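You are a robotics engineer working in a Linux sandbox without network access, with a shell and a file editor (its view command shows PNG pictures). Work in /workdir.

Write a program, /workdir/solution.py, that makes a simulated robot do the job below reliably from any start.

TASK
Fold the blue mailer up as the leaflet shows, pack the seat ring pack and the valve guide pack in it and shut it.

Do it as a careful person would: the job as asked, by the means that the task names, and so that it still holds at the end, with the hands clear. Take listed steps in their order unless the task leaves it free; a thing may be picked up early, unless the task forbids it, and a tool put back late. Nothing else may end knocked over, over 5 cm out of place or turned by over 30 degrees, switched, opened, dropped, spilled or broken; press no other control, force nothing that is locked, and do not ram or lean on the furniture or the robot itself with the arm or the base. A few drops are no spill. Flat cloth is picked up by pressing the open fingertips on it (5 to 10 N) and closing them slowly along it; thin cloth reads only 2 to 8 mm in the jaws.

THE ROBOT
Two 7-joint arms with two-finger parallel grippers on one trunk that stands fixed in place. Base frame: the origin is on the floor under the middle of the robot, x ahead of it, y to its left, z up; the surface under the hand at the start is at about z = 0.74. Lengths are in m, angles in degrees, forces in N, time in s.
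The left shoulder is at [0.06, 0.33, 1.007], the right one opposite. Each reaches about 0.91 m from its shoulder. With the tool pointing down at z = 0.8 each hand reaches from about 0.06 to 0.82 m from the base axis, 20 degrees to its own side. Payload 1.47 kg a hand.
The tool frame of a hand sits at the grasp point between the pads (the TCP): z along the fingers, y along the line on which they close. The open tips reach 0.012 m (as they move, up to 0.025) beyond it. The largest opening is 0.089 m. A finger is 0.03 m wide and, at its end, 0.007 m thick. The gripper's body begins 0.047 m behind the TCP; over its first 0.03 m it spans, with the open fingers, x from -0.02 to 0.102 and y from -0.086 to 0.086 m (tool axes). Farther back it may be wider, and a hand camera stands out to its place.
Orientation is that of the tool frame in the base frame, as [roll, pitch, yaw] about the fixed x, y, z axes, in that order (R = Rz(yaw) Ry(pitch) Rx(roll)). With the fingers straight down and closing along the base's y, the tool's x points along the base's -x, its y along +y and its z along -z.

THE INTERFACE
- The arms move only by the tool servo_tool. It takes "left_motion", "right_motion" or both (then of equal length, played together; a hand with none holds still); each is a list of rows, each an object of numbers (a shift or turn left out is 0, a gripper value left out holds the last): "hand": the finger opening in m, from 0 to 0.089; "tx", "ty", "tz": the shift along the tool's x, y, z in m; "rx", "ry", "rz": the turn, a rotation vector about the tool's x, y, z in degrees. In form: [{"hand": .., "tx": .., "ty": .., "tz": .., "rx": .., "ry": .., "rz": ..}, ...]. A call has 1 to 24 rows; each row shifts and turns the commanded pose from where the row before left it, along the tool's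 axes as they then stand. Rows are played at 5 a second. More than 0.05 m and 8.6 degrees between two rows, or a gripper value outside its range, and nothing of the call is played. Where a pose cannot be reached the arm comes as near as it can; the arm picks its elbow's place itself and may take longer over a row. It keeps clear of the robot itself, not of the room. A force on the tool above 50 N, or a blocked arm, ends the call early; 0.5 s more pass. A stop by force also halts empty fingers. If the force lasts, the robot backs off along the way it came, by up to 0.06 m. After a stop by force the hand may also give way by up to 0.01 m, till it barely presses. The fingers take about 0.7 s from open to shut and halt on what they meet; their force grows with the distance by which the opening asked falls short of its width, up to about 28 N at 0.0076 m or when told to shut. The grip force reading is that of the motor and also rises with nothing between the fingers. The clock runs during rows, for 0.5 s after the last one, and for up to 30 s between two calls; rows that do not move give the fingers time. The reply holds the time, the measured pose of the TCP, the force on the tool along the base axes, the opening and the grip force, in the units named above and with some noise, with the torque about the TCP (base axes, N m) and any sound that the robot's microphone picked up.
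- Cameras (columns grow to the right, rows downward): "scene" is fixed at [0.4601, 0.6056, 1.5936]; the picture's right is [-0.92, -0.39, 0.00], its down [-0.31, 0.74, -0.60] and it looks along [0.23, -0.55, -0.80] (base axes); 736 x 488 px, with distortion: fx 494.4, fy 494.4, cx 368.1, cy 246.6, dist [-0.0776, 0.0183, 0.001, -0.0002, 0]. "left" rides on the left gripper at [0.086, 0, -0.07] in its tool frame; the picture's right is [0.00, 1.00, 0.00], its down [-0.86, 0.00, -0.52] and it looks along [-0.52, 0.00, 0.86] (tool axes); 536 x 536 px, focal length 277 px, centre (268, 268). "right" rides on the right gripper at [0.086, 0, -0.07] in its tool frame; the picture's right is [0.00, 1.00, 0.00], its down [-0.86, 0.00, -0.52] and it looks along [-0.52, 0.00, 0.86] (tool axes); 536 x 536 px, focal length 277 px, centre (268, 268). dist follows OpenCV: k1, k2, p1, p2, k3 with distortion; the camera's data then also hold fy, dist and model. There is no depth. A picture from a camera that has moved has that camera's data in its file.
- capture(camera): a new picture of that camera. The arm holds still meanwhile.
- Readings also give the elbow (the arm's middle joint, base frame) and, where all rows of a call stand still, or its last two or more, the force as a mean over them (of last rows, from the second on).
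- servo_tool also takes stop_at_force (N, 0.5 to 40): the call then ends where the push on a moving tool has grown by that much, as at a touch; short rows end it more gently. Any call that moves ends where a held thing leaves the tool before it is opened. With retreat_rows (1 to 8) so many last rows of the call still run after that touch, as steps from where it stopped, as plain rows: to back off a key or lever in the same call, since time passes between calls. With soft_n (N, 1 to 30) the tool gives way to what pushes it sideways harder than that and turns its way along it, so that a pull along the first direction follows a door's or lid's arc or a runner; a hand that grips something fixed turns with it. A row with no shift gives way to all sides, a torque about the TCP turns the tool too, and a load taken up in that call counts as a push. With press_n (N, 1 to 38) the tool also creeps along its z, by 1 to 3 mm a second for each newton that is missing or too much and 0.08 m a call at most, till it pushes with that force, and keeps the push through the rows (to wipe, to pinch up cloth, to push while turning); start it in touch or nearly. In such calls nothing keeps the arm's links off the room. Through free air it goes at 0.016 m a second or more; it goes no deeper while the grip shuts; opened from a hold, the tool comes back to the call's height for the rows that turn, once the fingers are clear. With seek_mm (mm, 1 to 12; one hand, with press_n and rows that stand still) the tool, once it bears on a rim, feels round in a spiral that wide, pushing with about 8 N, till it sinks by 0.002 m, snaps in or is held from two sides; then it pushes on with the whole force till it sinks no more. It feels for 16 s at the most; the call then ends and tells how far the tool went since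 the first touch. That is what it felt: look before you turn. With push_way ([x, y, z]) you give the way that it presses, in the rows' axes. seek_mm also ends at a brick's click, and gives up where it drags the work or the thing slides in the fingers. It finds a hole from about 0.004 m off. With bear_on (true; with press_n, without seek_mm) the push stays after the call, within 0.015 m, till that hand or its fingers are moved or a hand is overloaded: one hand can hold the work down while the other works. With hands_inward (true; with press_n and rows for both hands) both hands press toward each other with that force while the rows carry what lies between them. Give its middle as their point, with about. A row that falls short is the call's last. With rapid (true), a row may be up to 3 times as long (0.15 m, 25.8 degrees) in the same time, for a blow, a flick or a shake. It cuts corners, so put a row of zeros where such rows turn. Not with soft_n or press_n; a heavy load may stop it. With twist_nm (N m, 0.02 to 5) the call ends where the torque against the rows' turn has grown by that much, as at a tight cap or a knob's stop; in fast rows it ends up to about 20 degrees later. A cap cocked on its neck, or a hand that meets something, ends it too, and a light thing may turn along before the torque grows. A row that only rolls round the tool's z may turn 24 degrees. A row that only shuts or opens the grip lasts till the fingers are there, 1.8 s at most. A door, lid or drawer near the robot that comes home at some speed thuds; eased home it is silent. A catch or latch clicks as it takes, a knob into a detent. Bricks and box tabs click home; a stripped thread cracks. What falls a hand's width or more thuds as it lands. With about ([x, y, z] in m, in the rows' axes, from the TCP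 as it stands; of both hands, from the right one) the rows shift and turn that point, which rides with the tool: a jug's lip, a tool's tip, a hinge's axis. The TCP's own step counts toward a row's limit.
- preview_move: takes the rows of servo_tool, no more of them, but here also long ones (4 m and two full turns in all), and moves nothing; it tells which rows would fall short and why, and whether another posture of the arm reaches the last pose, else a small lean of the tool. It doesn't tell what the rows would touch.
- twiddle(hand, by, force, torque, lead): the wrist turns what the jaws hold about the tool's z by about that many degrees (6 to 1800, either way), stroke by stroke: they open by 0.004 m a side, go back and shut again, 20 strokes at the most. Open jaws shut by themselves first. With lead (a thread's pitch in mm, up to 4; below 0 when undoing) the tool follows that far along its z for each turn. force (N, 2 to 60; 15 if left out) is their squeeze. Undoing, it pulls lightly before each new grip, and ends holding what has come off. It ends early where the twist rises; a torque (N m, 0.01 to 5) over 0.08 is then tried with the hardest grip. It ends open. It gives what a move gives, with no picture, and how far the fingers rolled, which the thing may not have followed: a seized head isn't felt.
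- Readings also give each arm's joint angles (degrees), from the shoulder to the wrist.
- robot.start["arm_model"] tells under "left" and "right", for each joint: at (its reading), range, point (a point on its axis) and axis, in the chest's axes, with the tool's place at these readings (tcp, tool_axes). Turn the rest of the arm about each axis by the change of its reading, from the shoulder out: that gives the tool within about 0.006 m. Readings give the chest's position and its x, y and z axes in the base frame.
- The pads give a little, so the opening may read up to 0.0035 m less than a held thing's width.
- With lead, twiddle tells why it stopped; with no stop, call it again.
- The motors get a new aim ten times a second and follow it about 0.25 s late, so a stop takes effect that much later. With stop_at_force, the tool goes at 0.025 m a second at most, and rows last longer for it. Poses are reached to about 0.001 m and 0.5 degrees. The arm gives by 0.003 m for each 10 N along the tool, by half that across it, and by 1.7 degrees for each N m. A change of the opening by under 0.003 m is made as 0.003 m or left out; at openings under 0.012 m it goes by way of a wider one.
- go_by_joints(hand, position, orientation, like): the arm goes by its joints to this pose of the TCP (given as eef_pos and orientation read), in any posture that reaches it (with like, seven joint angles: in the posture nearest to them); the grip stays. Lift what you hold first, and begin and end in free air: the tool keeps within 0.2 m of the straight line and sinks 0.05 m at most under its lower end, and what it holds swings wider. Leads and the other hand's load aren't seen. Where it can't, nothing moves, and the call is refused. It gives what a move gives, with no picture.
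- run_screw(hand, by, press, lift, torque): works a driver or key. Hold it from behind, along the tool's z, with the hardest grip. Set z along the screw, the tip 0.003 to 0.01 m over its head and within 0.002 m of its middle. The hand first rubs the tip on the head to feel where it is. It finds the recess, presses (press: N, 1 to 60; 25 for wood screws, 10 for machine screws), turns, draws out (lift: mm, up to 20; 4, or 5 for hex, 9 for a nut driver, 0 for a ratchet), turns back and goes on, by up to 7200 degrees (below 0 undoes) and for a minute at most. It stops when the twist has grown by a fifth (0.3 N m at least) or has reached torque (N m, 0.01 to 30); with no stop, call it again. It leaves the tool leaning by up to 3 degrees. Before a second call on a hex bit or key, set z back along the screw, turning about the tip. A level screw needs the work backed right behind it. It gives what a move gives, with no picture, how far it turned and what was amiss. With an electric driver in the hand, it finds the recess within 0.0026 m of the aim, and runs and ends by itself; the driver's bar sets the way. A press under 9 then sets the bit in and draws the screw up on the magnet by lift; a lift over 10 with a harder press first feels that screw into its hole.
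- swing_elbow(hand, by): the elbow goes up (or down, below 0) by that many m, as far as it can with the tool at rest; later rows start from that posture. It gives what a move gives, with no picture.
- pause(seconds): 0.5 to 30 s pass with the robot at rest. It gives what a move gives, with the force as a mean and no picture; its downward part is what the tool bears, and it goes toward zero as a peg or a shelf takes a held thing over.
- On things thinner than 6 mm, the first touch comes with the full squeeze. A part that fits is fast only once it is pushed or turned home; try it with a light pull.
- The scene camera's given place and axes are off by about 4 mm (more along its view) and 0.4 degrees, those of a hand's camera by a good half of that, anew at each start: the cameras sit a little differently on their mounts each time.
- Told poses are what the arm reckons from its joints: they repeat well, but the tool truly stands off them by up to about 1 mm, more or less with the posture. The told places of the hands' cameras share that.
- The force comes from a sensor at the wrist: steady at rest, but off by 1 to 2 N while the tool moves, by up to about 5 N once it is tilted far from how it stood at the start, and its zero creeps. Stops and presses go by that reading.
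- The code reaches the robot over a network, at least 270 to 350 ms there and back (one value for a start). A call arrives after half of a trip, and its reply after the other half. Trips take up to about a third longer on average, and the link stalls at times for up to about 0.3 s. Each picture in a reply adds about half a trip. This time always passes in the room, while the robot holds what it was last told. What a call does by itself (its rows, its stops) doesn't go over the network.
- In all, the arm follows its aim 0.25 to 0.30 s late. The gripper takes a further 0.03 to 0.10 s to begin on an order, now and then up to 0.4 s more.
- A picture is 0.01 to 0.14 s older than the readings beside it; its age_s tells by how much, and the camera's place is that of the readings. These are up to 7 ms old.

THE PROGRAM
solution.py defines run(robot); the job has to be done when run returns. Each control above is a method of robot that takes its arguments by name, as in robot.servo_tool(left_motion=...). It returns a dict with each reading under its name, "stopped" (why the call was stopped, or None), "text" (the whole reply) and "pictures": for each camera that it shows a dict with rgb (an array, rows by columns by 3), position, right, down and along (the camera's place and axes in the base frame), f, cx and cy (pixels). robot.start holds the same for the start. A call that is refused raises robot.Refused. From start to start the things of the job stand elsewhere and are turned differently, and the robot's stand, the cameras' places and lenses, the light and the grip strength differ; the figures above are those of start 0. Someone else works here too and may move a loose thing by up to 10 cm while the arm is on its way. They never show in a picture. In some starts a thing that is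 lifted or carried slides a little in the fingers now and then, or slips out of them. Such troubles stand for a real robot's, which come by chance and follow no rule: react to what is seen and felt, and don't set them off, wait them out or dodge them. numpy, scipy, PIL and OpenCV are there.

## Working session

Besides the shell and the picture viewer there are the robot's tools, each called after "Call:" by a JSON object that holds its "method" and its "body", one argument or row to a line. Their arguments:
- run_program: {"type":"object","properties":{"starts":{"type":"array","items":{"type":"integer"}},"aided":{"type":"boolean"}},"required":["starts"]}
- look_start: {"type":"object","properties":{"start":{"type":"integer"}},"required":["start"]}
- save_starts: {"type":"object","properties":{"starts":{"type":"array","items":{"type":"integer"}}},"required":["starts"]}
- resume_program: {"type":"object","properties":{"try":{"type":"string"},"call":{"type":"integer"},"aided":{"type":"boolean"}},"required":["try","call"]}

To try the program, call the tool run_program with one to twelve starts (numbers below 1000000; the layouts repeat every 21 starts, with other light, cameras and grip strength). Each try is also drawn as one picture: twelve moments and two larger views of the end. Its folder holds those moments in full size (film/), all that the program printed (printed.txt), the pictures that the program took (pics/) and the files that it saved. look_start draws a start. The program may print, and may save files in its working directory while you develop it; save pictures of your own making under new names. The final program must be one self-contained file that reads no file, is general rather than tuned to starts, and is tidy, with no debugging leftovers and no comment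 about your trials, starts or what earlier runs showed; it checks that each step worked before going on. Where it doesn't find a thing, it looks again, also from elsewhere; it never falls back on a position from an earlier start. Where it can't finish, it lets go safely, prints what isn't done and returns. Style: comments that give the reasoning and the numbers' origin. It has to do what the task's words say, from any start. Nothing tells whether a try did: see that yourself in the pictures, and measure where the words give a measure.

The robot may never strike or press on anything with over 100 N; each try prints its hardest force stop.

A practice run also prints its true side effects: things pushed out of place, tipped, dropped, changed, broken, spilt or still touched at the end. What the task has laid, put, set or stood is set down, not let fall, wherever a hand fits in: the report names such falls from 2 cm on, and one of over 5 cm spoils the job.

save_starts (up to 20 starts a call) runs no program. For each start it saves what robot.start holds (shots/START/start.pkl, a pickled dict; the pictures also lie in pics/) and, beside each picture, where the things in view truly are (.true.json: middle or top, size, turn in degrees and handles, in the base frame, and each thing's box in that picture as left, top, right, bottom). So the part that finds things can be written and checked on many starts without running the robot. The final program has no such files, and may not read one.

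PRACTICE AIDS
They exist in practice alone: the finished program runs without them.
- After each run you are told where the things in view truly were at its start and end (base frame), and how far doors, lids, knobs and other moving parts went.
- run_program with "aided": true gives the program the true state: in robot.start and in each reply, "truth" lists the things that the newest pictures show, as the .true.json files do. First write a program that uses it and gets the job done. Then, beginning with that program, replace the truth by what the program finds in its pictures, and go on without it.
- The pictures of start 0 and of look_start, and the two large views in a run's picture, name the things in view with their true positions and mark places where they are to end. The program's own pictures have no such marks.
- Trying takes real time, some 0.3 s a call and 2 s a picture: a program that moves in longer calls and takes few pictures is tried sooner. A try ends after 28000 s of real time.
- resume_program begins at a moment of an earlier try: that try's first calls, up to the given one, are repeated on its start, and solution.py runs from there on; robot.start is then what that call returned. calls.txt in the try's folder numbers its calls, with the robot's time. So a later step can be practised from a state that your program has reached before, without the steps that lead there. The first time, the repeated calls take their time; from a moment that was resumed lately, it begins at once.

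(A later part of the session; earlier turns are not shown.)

View /workdir/pics/a.png

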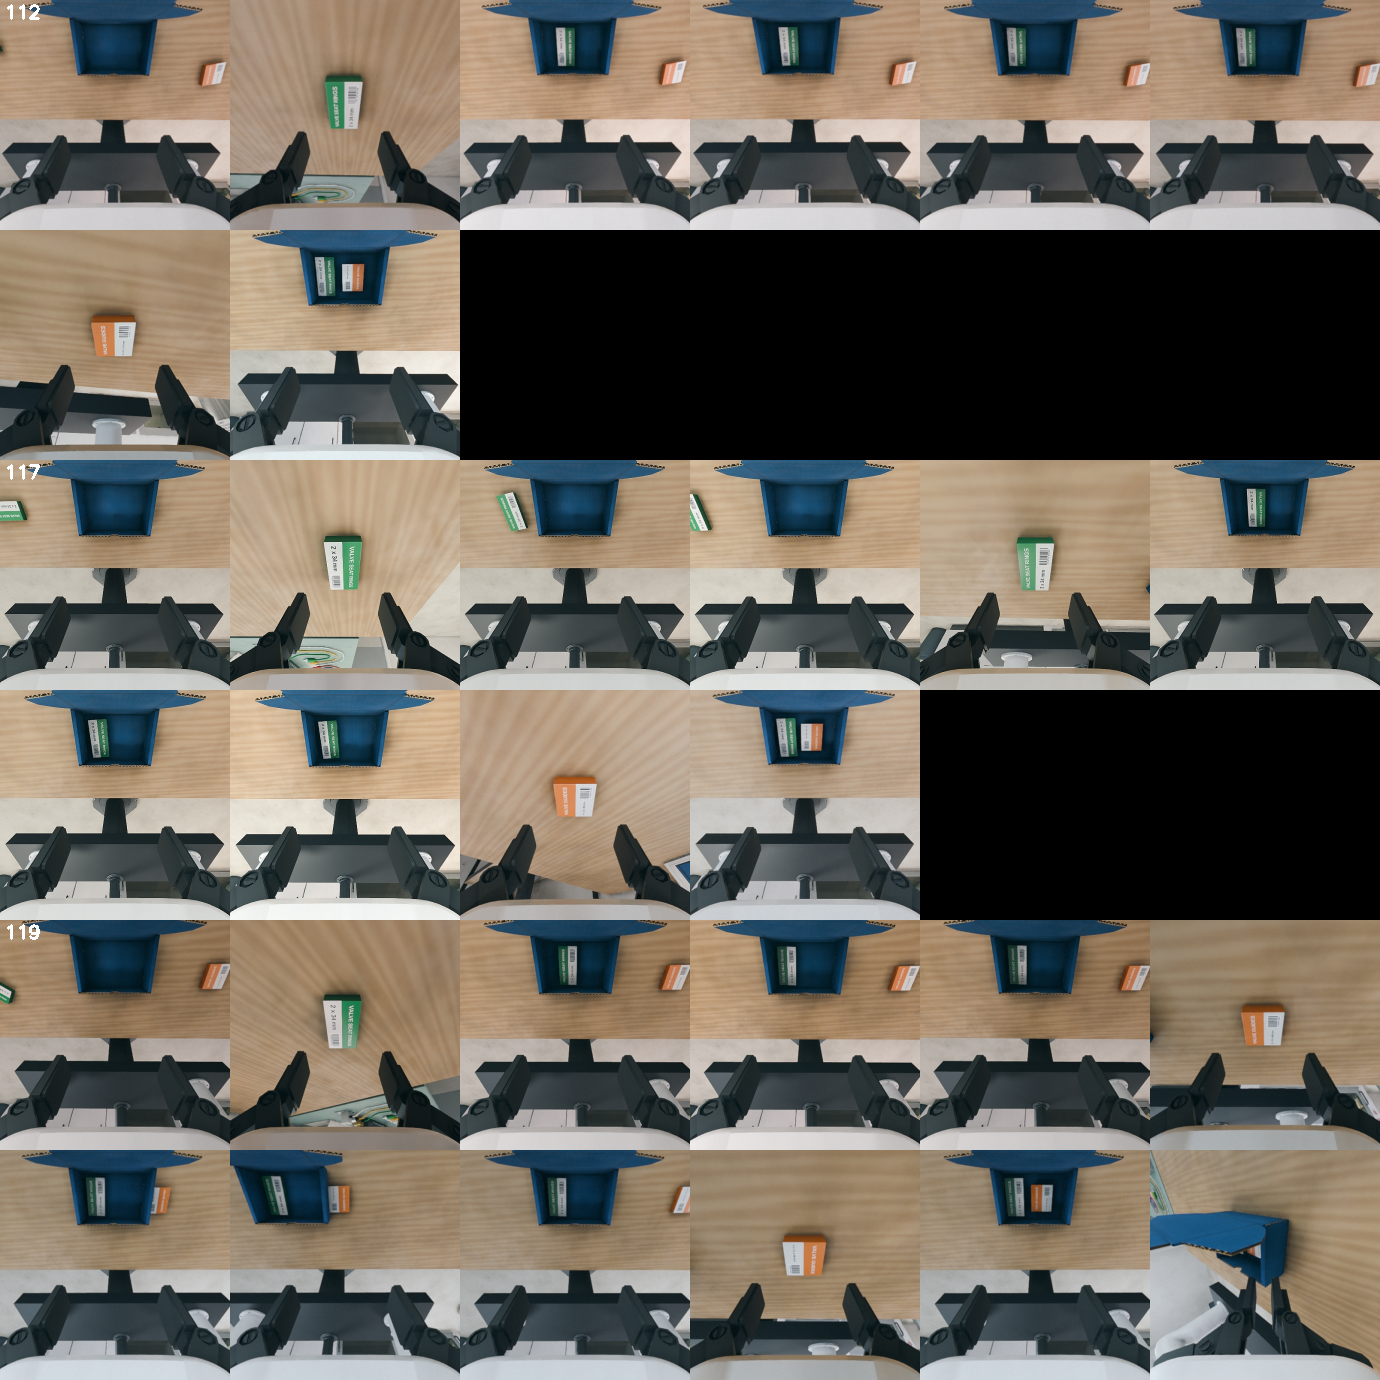

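Call:
{"method": "run_program", "body": {
  "starts": [122,123,124,125,126,127,129,131,132],
  "aided": false
}}

```text
start 122: the program ran to its end; ended at 1032 s after 455 calls; force stops 0; side effects: none; picture: runs/053_start122/film.png
truly, at the start (base frame, m): blue mailer middle [0.521, -0.019, 0.741], turned -41.0 degrees; seat ring pack middle [0.599, 0.285, 0.748], turned -161.0 degrees; blue mailer inside top [0.524, -0.016, 0.743], turned -41.0 degrees; valve guide pack middle [0.567, -0.284, 0.748], turned 137.0 degrees; blue mailer front wall middle [0.468, -0.08, 0.741], turned to 0.0 degrees (shut 90.0, open 0.0); blue mailer right front ear middle [0.546, -0.147, 0.741], turned to -0.0 degrees (shut 90.0, open 0.0); blue mailer left front ear middle [0.391, -0.011, 0.741], turned to -0.0 degrees (shut 90.0, open 0.0); blue mailer right outer wall middle [0.606, -0.093, 0.741], turned to -0.0 degrees (shut 90.0, open 0.0); blue mailer right wall top middle [0.63, -0.115, 0.741], turned to 0.0 degrees (shut 90.0, open 0.0); blue mailer right inner wall middle [0.654, -0.136, 0.741], turned to 0.0 degrees (shut 90.0, open 0.0); blue mailer left outer wall middle [0.437, 0.055, 0.741], turned to -0.0 degrees (shut 90.0, open 0.0); blue mailer left wall top middle [0.413, 0.077, 0.741], turned to 0.0 degrees (shut 90.0, open 0.0); blue mailer back wall middle [0.575, 0.042, 0.741], turned to -0.0 degrees (shut 90.0, open 0.0); blue mailer right back ear middle [0.652, -0.027, 0.741], turned to 0.0 degrees (shut 90.0, open 0.0); blue mailer left inner wall middle [0.389, 0.098, 0.741], turned to 0.0 degrees (shut 90.0, open 0.0); blue mailer left back ear middle [0.497, 0.109, 0.741], turned to 0.0 degrees (shut 90.0, open 0.0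)
truly, at the end (base frame, m): blue mailer middle [0.553, 0.005, 0.741], turned -89.0 degrees; blue mailer left wall top middle [0.552, 0.085, 0.8], turned to 81.2 degrees (shut 90.0, open 0.0); blue mailer right wall top middle [0.554, -0.075, 0.8], turned to 81.4 degrees (shut 90.0, open 0.0); blue mailer left front ear middle [0.522, 0.085, 0.769], turned to 89.5 degrees (shut 90.0, open 0.0); blue mailer left outer wall middle [0.552, 0.089, 0.771], turned to 89.6 degrees (shut 90.0, open 0.0); blue mailer left lid wing middle [0.553, 0.077, 0.776], turned to 89.0 degrees (shut 90.0, open 0.0); blue mailer right front ear middle [0.524, -0.075, 0.769], turned to 89.5 degrees (shut 90.0, open 0.0); blue mailer left inner wall middle [0.552, 0.081, 0.772], turned to 98.0 degrees (shut 90.0, open 0.0); blue mailer right outer wall middle [0.554, -0.078, 0.771], turned to 89.6 degrees (shut 90.0, open 0.0); blue mailer right lid wing middle [0.555, -0.067, 0.776], turned to 88.9 degrees (shut 90.0, open 0.0); blue mailer right inner wall middle [0.554, -0.071, 0.772], turned to 97.8 degrees (shut 90.0, open 0.0); blue mailer lid middle [0.553, 0.005, 0.798], turned to 91.0 degrees (shut 90.0, open 0.0); blue mailer front wall middle [0.5, 0.004, 0.77], turned to 89.2 degrees (shut 90.0, open 0.0); blue mailer tuck flap middle [0.503, 0.004, 0.77], turned to 88.6 degrees (shut 90.0, open 0.0); blue mailer back wall middle [0.605, 0.006, 0.771], turned to 91.3 degrees (shut 90.0, open 0.0)
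truly, parts that move: blue mailer front wall turns from 90 (shut) to 0 (open) degrees: 0 at the start, 0 to 133.2 on the way, 89.2 at the end; blue mailer right front ear turns from 90 (shut) to 0 (open) degrees: -0 at the start, -0 to 152.9 on the way, 89.5 at the end; blue mailer left front ear turns from 90 (shut) to 0 (open) degrees: -0 at the start, -0 to 154.9 on the way, 89.5 at the end; blue mailer right outer wall turns from 90 (shut) to 0 (open) degrees: -0 at the start, -0.1 to 90.4 on the way, 89.6 at the end; blue mailer right wall top turns from 90 (shut) to 0 (open) degrees: 0 at the start, 0 to 98.8 on the way, 81.4 at the end; blue mailer right inner wall turns from 90 (shut) to 0 (open) degrees: 0 at the start, 0 to 109.6 on the way, 97.8 at the end; blue mailer left outer wall turns from 90 (shut) to 0 (open) degrees: -0 at the start, -0 to 90.5 on the way, 89.6 at the end; blue mailer left wall top turns from 90 (shut) to 0 (open) degrees: 0 at the start, 0 to 97.5 on the way, 81.2 at the end

start 123: the program ran to its end; ended at 983 s after 437 calls; force stops 0; side effects: none; picture: runs/053_start123/film.png
truly, at the start (base frame, m): blue mailer middle [0.493, -0.064, 0.741], turned -67.0 degrees; seat ring pack middle [0.542, 0.222, 0.748], turned -178.0 degrees; blue mailer inside top [0.496, -0.062, 0.743], turned -67.0 degrees; valve guide pack middle [0.546, -0.328, 0.748], turned -164.0 degrees; blue mailer left inner wall middle [0.425, 0.099, 0.741], turned to 0.0 degrees (shut 90.0, open 0.0); blue mailer left wall top middle [0.437, 0.07, 0.741], turned to 0.0 degrees (shut 90.0, open 0.0); blue mailer left outer wall middle [0.449, 0.04, 0.741], turned to -0.0 degrees (shut 90.0, open 0.0); blue mailer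 left back ear middle [0.527, 0.062, 0.741], turned to 0.0 degrees (shut 90.0, open 0.0); blue mailer left front ear middle [0.379, 0.0, 0.741], turned to -0.0 degrees (shut 90.0, open 0.0); blue mailer right front ear middle [0.458, -0.19, 0.741], turned to -0.0 degrees (shut 90.0, open 0.0); blue mailer left lid wing middle [0.606, 0.084, 0.741], turned to 0.0 degrees (shut 90.0, open 0.0); blue mailer right wall top middle [0.548, -0.198, 0.741], turned to 0.0 degrees (shut 90.0, open 0.0); blue mailer right inner wall middle [0.56, -0.227, 0.741], turned to 0.0 degrees (shut 90.0, open 0.0); blue mailer right outer wall middle [0.536, -0.168, 0.741], turned to -0.0 degrees (shut 90.0, open 0.0); blue mailer front wall middle [0.418, -0.095, 0.741], turned to 0.0 degrees (shut 90.0, open 0.0); blue mailer back wall middle [0.568, -0.033, 0.741], turned to -0.0 degrees (shut 90.0, open 0.0)
truly, at the end (base frame, m): blue mailer right wall top middle [0.556, -0.113, 0.8], turned to 80.8 degrees (shut 90.0, open 0.0); blue mailer right lid wing middle [0.557, -0.105, 0.777], turned to 88.9 degrees (shut 90.0, open 0.0); blue mailer right outer wall middle [0.556, -0.116, 0.771], turned to 89.6 degrees (shut 90.0, open 0.0); blue mailer right inner wall middle [0.556, -0.109, 0.772], turned to 98.4 degrees (shut 90.0, open 0.0); blue mailer left wall top middle [0.557, 0.048, 0.8], turned to 81.7 degrees (shut 90.0, open 0.0); blue mailer lid middle [0.557, -0.033, 0.798], turned to 90.2 degrees (shut 90.0, open 0.0); blue mailer left outer wall middle [0.557, 0.051, 0.771], turned to 89.6 degrees (shut 90.0, open 0.0); blue mailer tuck flap middle [0.507, -0.032, 0.772], turned to 89.4 degrees (shut 90.0, open 0.0); blue mailer front wall middle [0.504, -0.032,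 0.77], turned to 89.2 degrees (shut 90.0, open 0.0); blue mailer left lid wing middle [0.557, 0.039, 0.777], turned to 90.5 degrees (shut 90.0, open 0.0); blue mailer left inner wall middle [0.557, 0.044, 0.772], turned to 97.6 degrees (shut 90.0, open 0.0); blue mailer back wall middle [0.609, -0.033, 0.771], turned to 91.2 degrees (shut 90.0, open 0.0)
truly, parts that move: blue mailer left inner wall turns from 90 (shut) to 0 (open) degrees: 0 at the start, 0 to 108.8 on the way, 97.6 at the end; blue mailer left wall top turns from 90 (shut) to 0 (open) degrees: 0 at the start, 0 to 98 on the way, 81.7 at the end; blue mailer left outer wall turns from 90 (shut) to 0 (open) degrees: -0 at the start, -0 to 90.5 on the way, 89.6 at the end; blue mailer left back ear turns from 90 (shut) to 0 (open) degrees: 0 at the start, -21.9 to 148.6 on the way, 89.5 at the end; blue mailer left front ear turns from 90 (shut) to 0 (open) degrees: -0 at the start, -0 to 155.7 on the way, 89.5 at the end; blue mailer right front ear turns from 90 (shut) to 0 (open) degrees: -0 at the start, -0.2 to 156.3 on the way, 89.5 at the end; blue mailer left lid wing turns from 90 (shut) to 0 (open) degrees: 0 at the start, 0 to 152.5 on the way, 90.5 at the end; blue mailer right wall top turns from 90 (shut) to 0 (open) degrees: 0 at the start, 0 to 99.7 on the way, 80.8 at the end

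start 124: the program ran to its end; ended at 945 s after 422 calls; force stops 0; side effects: none; picture: runs/053_start124/film.png
truly, at the start (base frame, m): blue mailer middle [0.619, 0.129, 0.741], turned -72.0 degrees; seat ring pack middle [0.66, 0.369, 0.748], turned 36.0 degrees; blue mailer inside top [0.622, 0.13, 0.743], turned -72.0 degrees; valve guide pack middle [0.629, -0.207, 0.748], turned 132.0 degrees; blue mailer left front ear middle [0.51, 0.202, 0.741], turned to -0.0 degrees (shut 90.0, open 0.0); blue mailer right front ear middle [0.575, 0.006, 0.741], turned to -0.0 degrees (shut 90.0, open 0.0); blue mailer left inner wall middle [0.563, 0.297, 0.741], turned to 0.0 degrees (shut 90.0, open 0.0); blue mailer left wall top middle [0.573, 0.267, 0.741], turned to 0.0 degrees (shut 90.0, open 0.0); blue mailer left outer wall middle [0.583, 0.236, 0.741], turned to -0.0 degrees (shut 90.0, open 0.0); blue mailer front wall middle [0.541, 0.104, 0.741], turned to 0.0 degrees (shut 90.0, open 0.0); blue mailer right inner wall middle [0.674, -0.039, 0.741], turned to 0.0 degrees (shut 90.0, open 0.0); blue mailer right wall top middle [0.664, -0.009, 0.741], turned to 0.0 degrees (shut 90.0, open 0.0); blue mailer right outer wall middle [0.654, 0.022, 0.741], turned to -0.0 degrees (shut 90.0, open 0.0); blue mailer left back ear middle [0.662, 0.252, 0.741], turned to 0.0 degrees (shut 90.0, open 0.0)
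truly, at the end (base frame, m): blue mailer middle [0.556, 0.046, 0.741], turned -90.0 degrees; blue mailer left wall top middle [0.556, 0.126, 0.8], turned to 80.9 degrees (shut 90.0, open 0.0); blue mailer left front ear middle [0.526, 0.126, 0.769], turned to 89.5 degrees (shut 90.0, open 0.0); blue mailer left lid wing middle [0.556, 0.119, 0.777], turned to 88.9 degrees (shut 90.0, open 0.0); blue mailer left outer wall middle [0.556, 0.13, 0.771], turned to 89.6 degrees (shut 90.0, open 0.0); blue mailer left inner wall middle [0.556, 0.123, 0.772], turned to 98.3 degrees (shut 90.0, open 0.0); blue mailer lid middle [0.556, 0.046, 0.798], turned to 90.5 degrees (shut 90.0, open 0.0); blue mailer right wall top middle [0.556, -0.034, 0.8], turned to 81.0 degrees (shut 90.0, open 0.0); blue mailer tuck flap middle [0.506, 0.046, 0.771], turned to 89.1 degrees (shut 90.0, open 0.0); blue mailer front wall middle [0.503, 0.046, 0.77], turned to 89.2 degrees (shut 90.0, open 0.0); blue mailer right outer wall middle [0.556, -0.037, 0.771], turned to 89.6 degrees (shut 90.0, open 0.0); blue mailer right inner wall middle [0.556, -0.03, 0.772], turned to 98.2 degrees (shut 90.0, open 0.0); blue mailer back wall middle [0.608, 0.047, 0.771], turned to 91.2 degrees (shut 90.0, open 0.0)
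truly, parts that move: blue mailer left front ear turns from 90 (shut) to 0 (open) degrees: -0 at the start, -0.2 to 153.6 on the way, 89.5 at the end; blue mailer right front ear turns from 90 (shut) to 0 (open) degrees: -0 at the start, -0.1 to 152.6 on the way, 89.5 at the end; blue mailer left inner wall turns from 90 (shut) to 0 (open) degrees: 0 at the start, 0 to 105.1 on the way, 98.3 at the end; blue mailer left wall top turns from 90 (shut) to 0 (open) degrees: 0 at the start, 0 to 98.4 on the way, 80.9 at the end; blue mailer left outer wall turns from 90 (shut) to 0 (open) degrees: -0 at the start, -0.1 to 90.5 on the way, 89.6 at the end; blue mailer front wall turns from 90 (shut) to 0 (open) degrees: 0 at the start, 0 to 134.2 on the way, 89.2 at the end; blue mailer right inner wall turns from 90 (shut) to 0 (open) degrees: 0 at the start, 0 to 105.8 on the way, 98.2 at the end; blue mailer right wall top turns from 90 (shut) to 0 (open) degrees: 0 at the start, 0 to 99 on the way, 81 at the end

start 125: the program ran to its end; ended at 944 s after 446 calls; force stops 0; side effects: none; picture: runs/053_start125/film.png
truly, at the start (base frame, m): blue mailer middle [0.554, -0.149, 0.741], turned -73.0 degrees; seat ring pack middle [0.602, 0.263, 0.748], turned -102.0 degrees; blue mailer inside top [0.557, -0.148, 0.743], turned -73.0 degrees; valve guide pack middle [0.594, -0.395, 0.748], turned -131.0 degrees; blue mailer right front ear middle [0.507, -0.27, 0.741], turned to -0.0 degrees (shut 90.0, open 0.0); blue mailer left inner wall middle [0.502, 0.02, 0.741], turned to 0.0 degrees (shut 90.0, open 0.0); blue mailer front wall middle [0.476, -0.172, 0.741], turned to 0.0 degrees (shut 90.0, open 0.0); blue mailer left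 wall top middle [0.512, -0.01, 0.741], turned to 0.0 degrees (shut 90.0, open 0.0); blue mailer left front ear middle [0.447, -0.073, 0.741], turned to -0.0 degrees (shut 90.0, open 0.0); blue mailer right wall top middle [0.596, -0.287, 0.741], turned to 0.0 degrees (shut 90.0, open 0.0); blue mailer right outer wall middle [0.586, -0.256, 0.741], turned to -0.0 degrees (shut 90.0, open 0.0); blue mailer right inner wall middle [0.605, -0.318, 0.741], turned to 0.0 degrees (shut 90.0, open 0.0); blue mailer left outer wall middle [0.521, -0.041, 0.741], turned to -0.0 degrees (shut 90.0, open 0.0); blue mailer left back ear middle [0.6, -0.027, 0.741], turned to 0.0 degrees (shut 90.0, open 0.0); blue mailer right back ear middle [0.66, -0.224, 0.741], turned to 0.0 degrees (shut 90.0, open 0.0); blue mailer back wall middle [0.632, -0.125, 0.741], turned to -0.0 degrees (shut 90.0, open 0.0)
truly, at the end (base frame, m): blue mailer right wall top middle [0.553, -0.083, 0.8], turned to 81.5 degrees (shut 90.0, open 0.0); blue mailer left wall top middle [0.556, 0.078, 0.8], turned to 81.3 degrees (shut 90.0, open 0.0); blue mailer right outer wall middle [0.553, -0.086, 0.771], turned to 89.6 degrees (shut 90.0, open 0.0); blue mailer right lid wing middle [0.554, -0.075, 0.776], turned to 90.3 degrees (shut 90.0, open 0.0); blue mailer left outer wall middle [0.556, 0.081, 0.771], turned to 89.6 degrees (shut 90.0, open 0.0); blue mailer right inner wall middle [0.553, -0.079, 0.772], turned to 97.7 degrees (shut 90.0, open 0.0); blue mailer left lid wing middle [0.557, 0.07, 0.776], turned to 88.9 degrees (shut 90.0, open 0.0); blue mailer left inner wall middle [0.556, 0.074, 0.772], turned to 98.0 degrees (shut 90.0, open 0.0); blue mailer lid middle [0.555,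 -0.003, 0.797], turned to 91.1 degrees (shut 90.0, open 0.0); blue mailer front wall middle [0.502, -0.002, 0.77], turned to 89.2 degrees (shut 90.0, open 0.0); blue mailer back wall middle [0.606, -0.003, 0.771], turned to 91.1 degrees (shut 90.0, open 0.0)
truly, parts that move: blue mailer right front ear turns from 90 (shut) to 0 (open) degrees: -0 at the start, -0 to 154.2 on the way, 89.5 at the end; blue mailer left inner wall turns from 90 (shut) to 0 (open) degrees: 0 at the start, 0 to 110 on the way, 98 at the end; blue mailer front wall turns from 90 (shut) to 0 (open) degrees: 0 at the start, 0 to 131.4 on the way, 89.2 at the end; blue mailer left wall top turns from 90 (shut) to 0 (open) degrees: 0 at the start, 0 to 98.9 on the way, 81.3 at the end; blue mailer left front ear turns from 90 (shut) to 0 (open) degrees: -0 at the start, -0 to 158.2 on the way, 89.5 at the end; blue mailer right wall top turns from 90 (shut) to 0 (open) degrees: 0 at the start, 0 to 98.4 on the way, 81.5 at the end; blue mailer right outer wall turns from 90 (shut) to 0 (open) degrees: -0 at the start, -0.1 to 90.4 on the way, 89.6 at the end; blue mailer right inner wall turns from 90 (shut) to 0 (open) degrees: 0 at the start, 0 to 99.3 on the way, 97.7 at the end

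start 126: the program ran to its end; ended at 962 s after 423 calls; force stops 0; side effects: none; picture: runs/053_start126/film.png
truly, at the start (base frame, m): blue mailer middle [0.588, 0.089, 0.741], turned -86.0 degrees; seat ring pack middle [0.588, 0.367, 0.748], turned -5.0 degrees; blue mailer inside top [0.592, 0.089, 0.743], turned -86.0 degrees; valve guide pack middle [0.574, -0.251, 0.748], turned -126.0 degrees; blue mailer right front ear middle [0.515, -0.02, 0.741], turned to -0.0 degrees (shut 90.0, open 0.0); blue mailer left front ear middle [0.501, 0.186, 0.741], turned to -0.0 degrees (shut 90.0, open 0.0); blue mailer front wall middle [0.507, 0.083, 0.741], turned to 0.0 degrees (shut 90.0, open 0.0); blue mailer right wall top middle [0.598, -0.056, 0.741], turned to 0.0 degrees (shut 90.0, open 0.0); blue mailer left inner wall middle [0.576, 0.265, 0.741], turned to 0.0 degrees (shut 90.0, open 0.0); blue mailer right inner wall middle [0.6, -0.088, 0.741], turned to 0.0 degrees (shut 90.0, open 0.0); blue mailer right outer wall middle [0.595, -0.024, 0.741], turned to -0.0 degrees (shut 90.0, open 0.0); blue mailer left wall top middle [0.578, 0.233, 0.741], turned to 0.0 degrees (shut 90.0, open 0.0); blue mailer left outer wall middle [0.58, 0.201, 0.741], turned to -0.0 degrees (shut 90.0, open 0.0); blue mailer right back ear middle [0.675, -0.009, 0.741], turned to 0.0 degrees (shut 90.0, open 0.0); blue mailer left back ear middle [0.661, 0.197, 0.741], turned to 0.0 degrees (shut 90.0, open 0.0)
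truly, at the end (base frame, m): blue mailer middle [0.553, 0.006, 0.741], turned -88.0 degrees; blue mailer left wall top middle [0.55, 0.086, 0.8], turned to 81.4 degrees (shut 90.0, open 0.0); blue mailer right wall top middle [0.556, -0.075, 0.8], turned to 81.6 degrees (shut 90.0, open 0.0); blue mailer left front ear middle [0.52, 0.084, 0.769], turned to 89.5 degrees (shut 90.0, open 0.0); blue mailer left outer wall middle [0.55, 0.089, 0.771], turned to 89.6 degrees (shut 90.0, open 0.0); blue mailer left lid wing middle [0.551, 0.078, 0.777], turned to 89.6 degrees (shut 90.0, open 0.0); blue mailer left inner wall middle [0.55, 0.082, 0.772], turned to 97.8 degrees (shut 90.0, open 0.0); blue mailer right outer wall middle [0.557, -0.078, 0.771], turned to 89.6 degrees (shut 90.0, open 0.0); blue mailer right lid wing middle [0.556, -0.064, 0.777], turned to 95.2 degrees (shut 90.0, open 0.0); blue mailer right inner wall middle [0.556, -0.071, 0.772], turned to 97.6 degrees (shut 90.0, open 0.0); blue mailer lid middle [0.553, 0.006, 0.798], turned to 90.2 degrees (shut 90.0, open 0.0); blue mailer tuck flap middle [0.503, 0.003, 0.771], turned to 89.4 degrees (shut 90.0, open 0.0); blue mailer front wall middle [0.5, 0.003, 0.77], turned to 89.1 degrees (shut 90.0, open 0.0); blue mailer back wall middle [0.605, 0.008, 0.771], turned to 91.2 degrees (shut 90.0, open 0.0)
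truly, parts that move: blue mailer right front ear turns from 90 (shut) to 0 (open) degrees: -0 at the start, -0 to 156.5 on the way, 89.5 at the end; blue mailer left front ear turns from 90 (shut) to 0 (open) degrees: -0 at the start, -0 to 153.2 on the way, 89.5 at the end; blue mailer front wall turns from 90 (shut) to 0 (open) degrees: 0 at the start, 0 to 131.5 on the way, 89.1 at the end; blue mailer right wall top turns from 90 (shut) to 0 (open) degrees: 0 at the start, 0 to 98.8 on the way, 81.6 at the end; blue mailer left inner wall turns from 90 (shut) to 0 (open) degrees: 0 at the start, 0 to 108.7 on the way, 97.8 at the end; blue mailer right inner wall turns from 90 (shut) to 0 (open) degrees: 0 at the start, 0 to 109.8 on the way, 97.6 at the end; blue mailer right outer wall turns from 90 (shut) to 0 (open) degrees: -0 at the start, -0 to 90.5 on the way, 89.6 at the end; blue mailer left wall top turns from 90 (shut) to 0 (open) degrees: 0 at the start, 0 to 98.6 on the way, 81.4 at the end

start 127: the program ran to its end; ended at 1171 s after 521 calls; force stops 0; side effects: none; picture: runs/053_start127/film.png
truly, at the start (base frame, m): blue mailer middle [0.628, 0.103, 0.741], turned 175.0 degrees; seat ring pack middle [0.598, 0.402, 0.748], turned 154.0 degrees; blue mailer inside top [0.628, 0.099, 0.743], turned 175.0 degrees; valve guide pack middle [0.61, -0.218, 0.748], turned 135.0 degrees; blue mailer right lid wing middle [0.521, -0.05, 0.741], turned to 0.0 degrees (shut 90.0, open 0.0); blue mailer tuck flap middle [0.607, -0.133, 0.741], turned to -0.0 degrees (shut 90.0, open 0.0); blue mailer right back ear middle [0.519, 0.033, 0.741], turned to 0.0 degrees (shut 90.0, open 0.0); blue mailer lid middle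 [0.614, -0.058, 0.741], turned to -0.0 degrees (shut 90.0, open 0.0); blue mailer back wall middle [0.621, 0.022, 0.741], turned to -0.0 degrees (shut 90.0, open 0.0); blue mailer right inner wall middle [0.453, 0.119, 0.741], turned to -0.0 degrees (shut 90.0, open 0.0); blue mailer right front ear middle [0.533, 0.192, 0.741], turned to -0.0 degrees (shut 90.0, open 0.0); blue mailer right wall top middle [0.484, 0.116, 0.741], turned to -0.0 degrees (shut 90.0, open 0.0); blue mailer right outer wall middle [0.516, 0.113, 0.741], turned to -0.0 degrees (shut 90.0, open 0.0); blue mailer left lid wing middle [0.707, -0.066, 0.741], turned to 0.0 degrees (shut 90.0, open 0.0); blue mailer front wall middle [0.636, 0.184, 0.741], turned to 0.0 degrees (shut 90.0, open 0.0); blue mailer left back ear middle [0.724, 0.014, 0.741], turned to 0.0 degrees (shut 90.0, open 0.0)
truly, at the end (base frame, m): blue mailer middle [0.555, 0.037, 0.741], turned -89.0 degrees; blue mailer left wall top middle [0.553, 0.117, 0.8], turned to 81.1 degrees (shut 90.0, open 0.0); blue mailer left front ear middle [0.523, 0.117, 0.769], turned to 89.5 degrees (shut 90.0, open 0.0); blue mailer left outer wall middle [0.553, 0.121, 0.771], turned to 89.6 degrees (shut 90.0, open 0.0); blue mailer left lid wing middle [0.554, 0.11, 0.776], turned to 89.0 degrees (shut 90.0, open 0.0); blue mailer left inner wall middle [0.553, 0.114, 0.772], turned to 98.1 degrees (shut 90.0, open 0.0); blue mailer right wall top middle [0.556, -0.043, 0.8], turned to 83.0 degrees (shut 90.0, open 0.0); blue mailer lid middle [0.555, 0.037, 0.797], turned to 91.3 degrees (shut 90.0, open 0.0); blue mailer front wall middle [0.502, 0.036, 0.77], turned to 89.2 degrees (shut 90.0, open 0.0); blue mailer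 tuck flap middle [0.505, 0.036, 0.77], turned to 88.3 degrees (shut 90.0, open 0.0); blue mailer right outer wall middle [0.557, -0.046, 0.771], turned to 89.6 degrees (shut 90.0, open 0.0); blue mailer right inner wall middle [0.556, -0.039, 0.772], turned to 96.3 degrees (shut 90.0, open 0.0); blue mailer back wall middle [0.607, 0.038, 0.771], turned to 91.2 degrees (shut 90.0, open 0.0)
truly, parts that move: blue mailer right lid wing turns from 90 (shut) to 0 (open) degrees: 0 at the start, 0 to 149.3 on the way, 89 at the end; blue mailer tuck flap turns from 90 (shut) to 0 (open) degrees: -0 at the start, -1.3 to 112.2 on the way, 88.3 at the end; blue mailer right back ear turns from 90 (shut) to 0 (open) degrees: 0 at the start, -27.8 to 148.1 on the way, 89.5 at the end; blue mailer lid turns from 90 (shut) to 0 (open) degrees: -0 at the start, -0.8 to 91.3 on the way, 91.3 at the end; blue mailer back wall turns from 90 (shut) to 0 (open) degrees: -0 at the start, -0.1 to 147.9 on the way, 91.2 at the end; blue mailer right inner wall turns from 90 (shut) to 0 (open) degrees: -0 at the start, -0 to 109.8 on the way, 96.3 at the end; blue mailer right front ear turns from 90 (shut) to 0 (open) degrees: -0 at the start, -0 to 155.8 on the way, 89.5 at the end; blue mailer right wall top turns from 90 (shut) to 0 (open) degrees: -0 at the start, -0 to 99 on the way, 83 at the end

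start 129: the program ran to its end; ended at 993 s after 449 calls; force stops 0; side effects: none; picture: runs/053_start129/film.png
truly, at the start (base frame, m): blue mailer middle [0.578, 0.182, 0.741], turned -120.0 degrees; seat ring pack middle [0.569, 0.422, 0.748], turned -152.0 degrees; blue mailer inside top [0.582, 0.18, 0.743], turned -120.0 degrees; valve guide pack middle [0.558, -0.173, 0.748], turned 140.0 degrees; blue mailer right inner wall middle [0.49, 0.029, 0.741], turned to 0.0 degrees (shut 90.0, open 0.0); blue mailer right wall top middle [0.506, 0.057, 0.741], turned to 0.0 degrees (shut 90.0, open 0.0); blue mailer right outer wall middle [0.522, 0.085, 0.741], turned to -0.0 degrees (shut 90.0, open 0.0); blue mailer right back ear middle [0.596, 0.053, 0.741], turned to 0.0 degrees (shut 90.0, open 0.0); blue mailer right front ear middle [0.457, 0.133, 0.741], turned to -0.0 degrees (shut 90.0, open 0.0); blue mailer left front ear middle [0.56, 0.312, 0.741], turned to -0.0 degrees (shut 90.0, open 0.0); blue mailer right lid wing middle [0.672, 0.021, 0.741], turned to 0.0 degrees (shut 90.0, open 0.0); blue mailer front wall middle [0.508, 0.223, 0.741], turned to 0.0 degrees (shut 90.0, open 0.0); blue mailer back wall middle [0.649, 0.142, 0.741], turned to -0.0 degrees (shut 90.0, open 0.0); blue mailer left outer wall middle [0.634, 0.28, 0.741], turned to -0.0 degrees (shut 90.0, open 0.0); blue mailer left wall top middle [0.651, 0.308, 0.741], turned to 0.0 degrees (shut 90.0, open 0.0); blue mailer left inner wall middle [0.666, 0.335, 0.741], turned to 0.0 degrees (shut 90.0, open 0.0)
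truly, at the end (base frame, m): blue mailer middle [0.556, 0.083, 0.741], turned -89.0 degrees; blue mailer left wall top middle [0.555, 0.163, 0.8], turned to 81.6 degrees (shut 90.0, open 0.0); blue mailer left front ear middle [0.526, 0.163, 0.769], turned to 89.5 degrees (shut 90.0, open 0.0); blue mailer left lid wing middle [0.556, 0.155, 0.776], turned to 89.0 degrees (shut 90.0, open 0.0); blue mailer left outer wall middle [0.555, 0.167, 0.771], turned to 89.6 degrees (shut 90.0, open 0.0); blue mailer left inner wall middle [0.555, 0.159, 0.772], turned to 97.6 degrees (shut 90.0, open 0.0); blue mailer lid middle [0.557, 0.083, 0.798], turned to 90.9 degrees (shut 90.0, open 0.0); blue mailer front wall middle [0.503, 0.082, 0.77], turned to 89.2 degrees (shut 90.0, open 0.0); blue mailer tuck flap middle [0.506, 0.082, 0.77], turned to 88.6 degrees (shut 90.0, open 0.0); blue mailer back wall middle [0.608, 0.084, 0.771], turned to 91.2 degrees (shut 90.0, open 0.0); blue mailer right wall top middle [0.557, 0.003, 0.8], turned to 81.1 degrees (shut 90.0, open 0.0); blue mailer right inner wall middle [0.557, 0.007, 0.772], turned to 98.1 degrees (shut 90.0, open 0.0); blue mailer right outer wall middle [0.557, 0.0, 0.771], turned to 89.6 degrees (shut 90.0, open 0.0)
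truly, parts that move: blue mailer right inner wall turns from 90 (shut) to 0 (open) degrees: 0 at the start, 0 to 109.1 on the way, 98.1 at the end; blue mailer right wall top turns from 90 (shut) to 0 (open) degrees: 0 at the start, 0 to 98.8 on the way, 81.1 at the end; blue mailer right outer wall turns from 90 (shut) to 0 (open) degrees: -0 at the start, -0 to 90.5 on the way, 89.6 at the end; blue mailer right back ear turns from 90 (shut) to 0 (open) degrees: 0 at the start, -25.1 to 149 on the way, 89.5 at the end; blue mailer right front ear turns from 90 (shut) to 0 (open) degrees: -0 at the start, -0 to 154.7 on the way, 89.5 at the end; blue mailer left front ear turns from 90 (shut) to 0 (open) degrees: -0 at the start, -0.2 to 154.5 on the way, 89.5 at the end; blue mailer right lid wing turns from 90 (shut) to 0 (open) degrees: 0 at the start, 0 to 157.2 on the way, 93.4 at the end; blue mailer front wall turns from 90 (shut) to 0 (open) degrees: 0 at the start, 0 to 133 on the way, 89.2 at the end

start 131: the program ran to its end; ended at 963 s after 423 calls; force stops 0; side effects: none; picture: runs/053_start131/film.png
truly, at the start (base frame, m): blue mailer middle [0.487, 0.059, 0.741], turned -76.0 degrees; seat ring pack middle [0.549, 0.328, 0.748], turned 125.0 degrees; blue mailer inside top [0.491, 0.06, 0.743], turned -76.0 degrees; valve guide pack middle [0.566, -0.239, 0.748], turned -136.0 degrees; blue mailer right front ear middle [0.434, -0.06, 0.741], turned to -0.0 degrees (shut 90.0, open 0.0); blue mailer right inner wall middle [0.53, -0.112, 0.741], turned to 0.0 degrees (shut 90.0, open 0.0); blue mailer right wall top middle [0.522, -0.081, 0.741], turned to 0.0 degrees (shut 90.0, open 0.0); blue mailer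 right outer wall middle [0.514, -0.05, 0.741], turned to -0.0 degrees (shut 90.0, open 0.0); blue mailer left inner wall middle [0.443, 0.23, 0.741], turned to 0.0 degrees (shut 90.0, open 0.0); blue mailer left wall top middle [0.451, 0.199, 0.741], turned to 0.0 degrees (shut 90.0, open 0.0); blue mailer left outer wall middle [0.459, 0.168, 0.741], turned to -0.0 degrees (shut 90.0, open 0.0); blue mailer left front ear middle [0.384, 0.139, 0.741], turned to -0.0 degrees (shut 90.0, open 0.0); blue mailer front wall middle [0.408, 0.039, 0.741], turned to 0.0 degrees (shut 90.0, open 0.0); blue mailer right back ear middle [0.59, -0.021, 0.741], turned to 0.0 degrees (shut 90.0, open 0.0); blue mailer left back ear middle [0.539, 0.178, 0.741], turned to 0.0 degrees (shut 90.0, open 0.0); blue mailer back wall middle [0.566, 0.079, 0.741], turned to -0.0 degrees (shut 90.0, open 0.0)
truly, at the end (base frame, m): blue mailer middle [0.564, 0.014, 0.741], turned -90.0 degrees; blue mailer left wall top middle [0.564, 0.094, 0.8], turned to 81.0 degrees (shut 90.0, open 0.0); blue mailer left front ear middle [0.534, 0.094, 0.769], turned to 89.5 degrees (shut 90.0, open 0.0); blue mailer right wall top middle [0.564, -0.066, 0.8], turned to 80.9 degrees (shut 90.0, open 0.0); blue mailer left outer wall middle [0.564, 0.097, 0.771], turned to 89.6 degrees (shut 90.0, open 0.0); blue mailer left lid wing middle [0.565, 0.086, 0.777], turned to 88.9 degrees (shut 90.0, open 0.0); blue mailer left inner wall middle [0.564, 0.09, 0.772], turned to 98.2 degrees (shut 90.0, open 0.0); blue mailer right outer wall middle [0.564, -0.07, 0.771], turned to 89.6 degrees (shut 90.0, open 0.0); blue mailer right lid wing middle [0.564, -0.058, 0.777], turned to 89.9 degrees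 (shut 90.0, open 0.0); blue mailer right inner wall middle [0.564, -0.062, 0.772], turned to 98.3 degrees (shut 90.0, open 0.0); blue mailer lid middle [0.564, 0.014, 0.798], turned to 90.5 degrees (shut 90.0, open 0.0); blue mailer tuck flap middle [0.514, 0.014, 0.771], turned to 89.1 degrees (shut 90.0, open 0.0); blue mailer front wall middle [0.511, 0.014, 0.77], turned to 89.2 degrees (shut 90.0, open 0.0); blue mailer back wall middle [0.616, 0.014, 0.771], turned to 91.2 degrees (shut 90.0, open 0.0)
truly, parts that move: blue mailer right front ear turns from 90 (shut) to 0 (open) degrees: -0 at the start, -0 to 151.4 on the way, 89.5 at the end; blue mailer right inner wall turns from 90 (shut) to 0 (open) degrees: 0 at the start, 0 to 104 on the way, 98.3 at the end; blue mailer right wall top turns from 90 (shut) to 0 (open) degrees: 0 at the start, 0 to 98.3 on the way, 80.9 at the end; blue mailer right outer wall turns from 90 (shut) to 0 (open) degrees: -0 at the start, -0 to 90.4 on the way, 89.6 at the end; blue mailer left inner wall turns from 90 (shut) to 0 (open) degrees: 0 at the start, 0 to 110 on the way, 98.2 at the end; blue mailer left wall top turns from 90 (shut) to 0 (open) degrees: 0 at the start, 0 to 99.4 on the way, 81 at the end; blue mailer left outer wall turns from 90 (shut) to 0 (open) degrees: -0 at the start, -0.1 to 90.5 on the way, 89.6 at the end; blue mailer left front ear turns from 90 (shut) to 0 (open) degrees: -0 at the start, -0 to 154.3 on the way, 89.5 at the end

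start 132: the program ran to its end; ended at 1018 s after 456 calls; force stops 0; side effects: none; picture: runs/053_start132/film.png
truly, at the start (base frame, m): blue mailer middle [0.598, 0.06, 0.741], turned -145.0 degrees; seat ring pack middle [0.59, 0.333, 0.748], turned 32.0 degrees; blue mailer inside top [0.6, 0.057, 0.743], turned -145.0 degrees; valve guide pack middle [0.596, -0.251, 0.748], turned 13.0 degrees; blue mailer right inner wall middle [0.453, -0.04, 0.741], turned to 0.0 degrees (shut 90.0, open 0.0); blue mailer right wall top middle [0.479, -0.022, 0.741], turned to 0.0 degrees (shut 90.0, open 0.0); blue mailer right back ear middle [0.559, -0.064, 0.741], turned to 0.0 degrees (shut 90.0, open 0.0); blue mailer right outer wall middle [0.505, -0.004, 0.741], turned to -0.0 degrees (shut 90.0, open 0.0); blue mailer right lid wing middle [0.614, -0.126, 0.741], turned to 0.0 degrees (shut 90.0, open 0.0); blue mailer right front ear middle [0.468, 0.067, 0.741], turned to -0.0 degrees (shut 90.0, open 0.0); blue mailer front wall middle [0.551, 0.127, 0.741], turned to 0.0 degrees (shut 90.0, open 0.0); blue mailer back wall middle [0.644, -0.007, 0.741], turned to -0.0 degrees (shut 90.0, open 0.0); blue mailer left front ear middle [0.636, 0.185, 0.741], turned to -0.0 degrees (shut 90.0, open 0.0); blue mailer lid middle [0.69, -0.072, 0.741], turned to -0.0 degrees (shut 90.0, open 0.0); blue mailer tuck flap middle [0.733, -0.135, 0.741], turned to -0.0 degrees (shut 90.0, open 0.0); blue mailer left outer wall middle [0.69, 0.125, 0.741], turned to -0.0 degrees (shut 90.0, open 0.0)
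truly, at the end (base frame, m): blue mailer middle [0.556, 0.003, 0.741], turned -90.0 degrees; blue mailer left wall top middle [0.556, 0.083, 0.8], turned to 81.2 degrees (shut 90.0, open 0.0); blue mailer right wall top middle [0.556, -0.077, 0.8], turned to 82.7 degrees (shut 90.0, open 0.0); blue mailer left front ear middle [0.526, 0.083, 0.769], turned to 89.5 degrees (shut 90.0, open 0.0); blue mailer left outer wall middle [0.556, 0.086, 0.771], turned to 89.6 degrees (shut 90.0, open 0.0); blue mailer left lid wing middle [0.557, 0.075, 0.776], turned to 89.0 degrees (shut 90.0, open 0.0); blue mailer left inner wall middle [0.556, 0.079, 0.772], turned to 98.0 degrees (shut 90.0, open 0.0); blue mailer right outer wall middle [0.556, -0.081, 0.771], turned to 89.6 degrees (shut 90.0, open 0.0); blue mailer right lid wing middle [0.557, -0.068, 0.776], turned to 93.7 degrees (shut 90.0, open 0.0); blue mailer right inner wall middle [0.556, -0.074, 0.772], turned to 96.5 degrees (shut 90.0, open 0.0); blue mailer lid middle [0.556, 0.003, 0.797], turned to 91.1 degrees (shut 90.0, open 0.0); blue mailer front wall middle [0.503, 0.003, 0.77], turned to 89.2 degrees (shut 90.0, open 0.0); blue mailer tuck flap middle [0.506, 0.003, 0.77], turned to 88.5 degrees (shut 90.0, open 0.0); blue mailer back wall middle [0.608, 0.003, 0.771], turned to 91.2 degrees (shut 90.0, open 0.0)
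truly, parts that move: blue mailer right inner wall turns from 90 (shut) to 0 (open) degrees: 0 at the start, 0 to 104.5 on the way, 96.5 at the end; blue mailer right wall top turns from 90 (shut) to 0 (open) degrees: 0 at the start, 0 to 98.7 on the way, 82.7 at the end; blue mailer right back ear turns from 90 (shut) to 0 (open) degrees: 0 at the start, -27.8 to 147.7 on the way, 89.5 at the end; blue mailer right outer wall turns from 90 (shut) to 0 (open) degrees: -0 at the start, -0 to 90.5 on the way, 89.6 at the end; blue mailer right lid wing turns from 90 (shut) to 0 (open) degrees: 0 at the start, 0 to 157.6 on the way, 93.7 at the end; blue mailer right front ear turns from 90 (shut) to 0 (open) degrees: -0 at the start, -0 to 154.9 on the way, 89.5 at the end; blue mailer front wall turns from 90 (shut) to 0 (open) degrees: 0 at the start, 0 to 131 on the way, 89.2 at the end; blue mailer back wall turns from 90 (shut) to 0 (open) degrees: -0 at the start, -0 to 147.9 on the way, 91.2 at the end
```

```bash
cd /workdir && cmp solution.py final_v2.py && echo same && wc solution.py && ls && ls -d */ | head -80
```

```text
same
 1546  9170 75036 solution.py
__pycache__
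ba.pkl
chk.py
dev.py
final_v1.py
final_v2.py
flat.pkl
geo.py
lay.py
laydata.py
lg.py
lib0.py
lib1.py
lib2.py
mk.py
mk.sh
mkp.py
mock.py
ops.py
ortho.py
ov.py
pics
probe.py
prof.py
runs
sh.sh
shots
solution.py
src
src_036
src_039
src_040
src_045
start0
t1.py
t2.py
t3.py
t4.py
t5.py
t6.py
tr.sh
v0.py
v1.py
v10.py
v11.py
v12.py
v13.py
v14.py
v15.py
v16.py
v17.py
v18.py
v19.py
v2.py
v20.py
v3.py
v4.py
v5.py
v6.py
v7.py
v8.py
v9.py
__pycache__/
pics/
runs/
shots/
src/
src_036/
src_039/
src_040/
src_045/
start0/
```

```bash
cd /workdir && ls runs | tail -30 && ls runs/* -d | tail -3 && for d in $(ls -d runs/053*); do echo $d; ls $d | head -20; done | head -60
```

```text
045_start110
045_start111
045_start20
046_start109
047_start109
048_start109
049_start109
050_start109
051_start109
052_start112
052_start113
052_start114
052_start115
052_start116
052_start117
052_start118
052_start119
052_start120
052_start121
052_start128
052_start130
053_start122
053_start123
053_start124
053_start125
053_start126
053_start127
053_start129
053_start131
053_start132
runs/053_start129
runs/053_start131
runs/053_start132
runs/053_start122
calls.txt
film
film.png
pics
printed.txt
solution.py
runs/053_start123
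calls.txt
film
film.png
pics
printed.txt
solution.py
runs/053_start124
calls.txt
film
film.png
pics
printed.txt
solution.py
runs/053_start125
calls.txt
film
film.png
pics
printed.txt
solution.py
runs/053_start126
calls.txt
film
film.png
pics
printed.txt
solution.py
runs/053_start127
calls.txt
film
film.png
pics
printed.txt
solution.py
runs/053_start129
calls.txt
film
film.png
pics
printed.txt
solution.py
runs/053_start131
calls.txt
film
film.png
pics
printed.txt
solution.py
runs/053_start132
calls.txt
film
film.png
```

```bash
cd /workdir && ls runs/053_start127/pics | head -100; ls runs/053_start127/film; head -20 runs/053_start127/calls.txt; for d in runs/053*; do echo $d $(wc -l < $d/calls.txt) $(wc -c < $d/printed.txt) $(cmp $d/solution.py solution.py && echo same); done; grep -n "def " solution.py | tail -60
```

```text
000_left.json
000_left.png
000_right.json
000_right.png
000_scene.json
000_scene.png
001_left.json
001_left.png
002_right.json
002_right.png
012_left.json
012_left.png
013_right.json
013_right.png
028_left.json
028_left.png
029_right.json
029_right.png
037_left.json
037_left.png
038_right.json
038_right.png
045_left.json
045_left.png
046_right.json
046_right.png
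053_left.json
053_left.png
054_right.json
054_right.png
060_left.json
060_left.png
061_right.json
061_right.png
072_left.json
072_left.png
073_right.json
073_right.png
076_left.json
076_left.png
077_right.json
077_right.png
079_left.json
079_left.png
080_right.json
080_right.png
089_left.json
089_left.png
090_right.json
090_right.png
102_left.json
102_left.png
103_right.json
103_right.png
112_left.json
112_left.png
113_right.json
113_right.png
123_left.json
123_left.png
124_right.json
124_right.png
133_left.json
133_left.png
134_right.json
134_right.png
145_left.json
145_left.png
146_right.json
146_right.png
154_left.json
154_left.png
155_right.json
155_right.png
163_left.json
163_left.png
164_right.json
164_right.png
171_left.json
171_left.png
172_right.json
172_right.png
177_left.json
177_left.png
178_right.json
178_right.png
185_left.json
185_left.png
187_right.json
187_right.png
196_left.json
196_left.png
197_right.json
197_right.png
205_left.json
205_left.png
206_right.json
206_right.png
213_left.json
213_left.png
00_0s.png
01_38s.png
02_76s.png
03_118s.png
04_170s.png
05_257s.png
06_423s.png
07_588s.png
08_767s.png
09_898s.png
10_1055s.png
11_1171s.png
1 0.2 s capture
2 0.8 s capture
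3 2.2 s servo_tool
4 7.7 s go_by_joints
5 13.0 s go_by_joints
6 15.0 s go_by_joints
7 17.1 s go_by_joints
8 18.3 s servo_tool
9 18.7 s capture
10 19.2 s capture
11 26.0 s go_by_joints
12 28.2 s go_by_joints
13 30.7 s go_by_joints
14 32.7 s go_by_joints
15 34.7 s servo_tool
16 36.1 s servo_tool
17 37.9 s servo_tool
18 43.6 s servo_tool
19 44.8 s servo_tool
20 46.6 s servo_tool
runs/053_start122 455 0 same
runs/053_start123 437 0 same
runs/053_start124 422 0 same
runs/053_start125 446 0 same
runs/053_start126 423 0 same
runs/053_start127 521 0 same
runs/053_start129 449 0 same
runs/053_start131 423 0 same
runs/053_start132 456 0 same
841:def pinning_side(height):
847:def gripping_tuck(lid, angle, opening=0):
854:def pushing_wing(angle):
860:def astride_lid(lid, near, inset, opening=None, tuck=0):
884:def steps(first, last, size):
891:    def __init__(self, api):
903:    def go(self, ways, frame=None, **options):
909:    def at(self, hand, frame=None):
912:    def overhead(self, hand, pose):
918:    def retire(self, *hands):
932:    def approach(self, paths, frame=None):
942:    def release(self, hand, opening, back):
950:    def fit(self, views, moved=None, calibrate=False, guess=None):
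971:    def views(self):
974:    def look(self, moved=None):
978:    def views_from(self, lookout):
982:    def seek(self, find, views):
991:    def find_blank(self, views):
997:    def find_again(self, views):
1004:    def find_pack(self, pack, views):
1005:        def find(views):
1014:    def clear_hands(self):
1022:    def attempt(self, step, *arguments):
1035:    def require(self, crease, least):
1042:    def survey(self):
1051:    def lane(self):
1060:    def line_up(self, slack):
1070:            def partway(part):
1088:    def calibrate(self):
1101:    def look_at_edge(self):
1106:    def lift_back(self, hand):
1126:    def fold_front(self, hand):
1146:    def overbend(self, crease, hand, pushing, angles, seconds):
1154:    def fold_back(self, hand):
1175:    def hold_front(self, hand):
1195:    def carry(self, goal):
1202:    def fold_ear(self, hand, wall):
1207:        def pushing(angle):
1210:        def behind():
1222:    def straighten_back(self, hand):
1231:    def fold_side(self, hand):
1247:    def roll_side(self, hand):
1293:    def look_down(self, hand, point):
1301:    def put_in(self, pack):
1324:    def pull_clear(self, hand, pack, point):
1330:    def tidy(self, points, make_room):
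1359:    def lower(self, hand, pose):
1366:    def drag(self, hand, point, shift, axes, pinned=False):
1382:    def carry_in(self, hand, pack, spot):
1391:        def grip_and_way(spot):
1425:    def require_held(self, hand, pack):
1432:    def pin(self, hand):
1439:    def unpin(self, hand):
1442:    def hold_tuck(self, hand, farthest=0):
1444:        def grip(opening):
1456:    def bend_tuck(self):
1467:    def fold_wing(self, hand):
1480:    def close_lid(self):
1512:    def plan(self):
1535:def run(robot):
```

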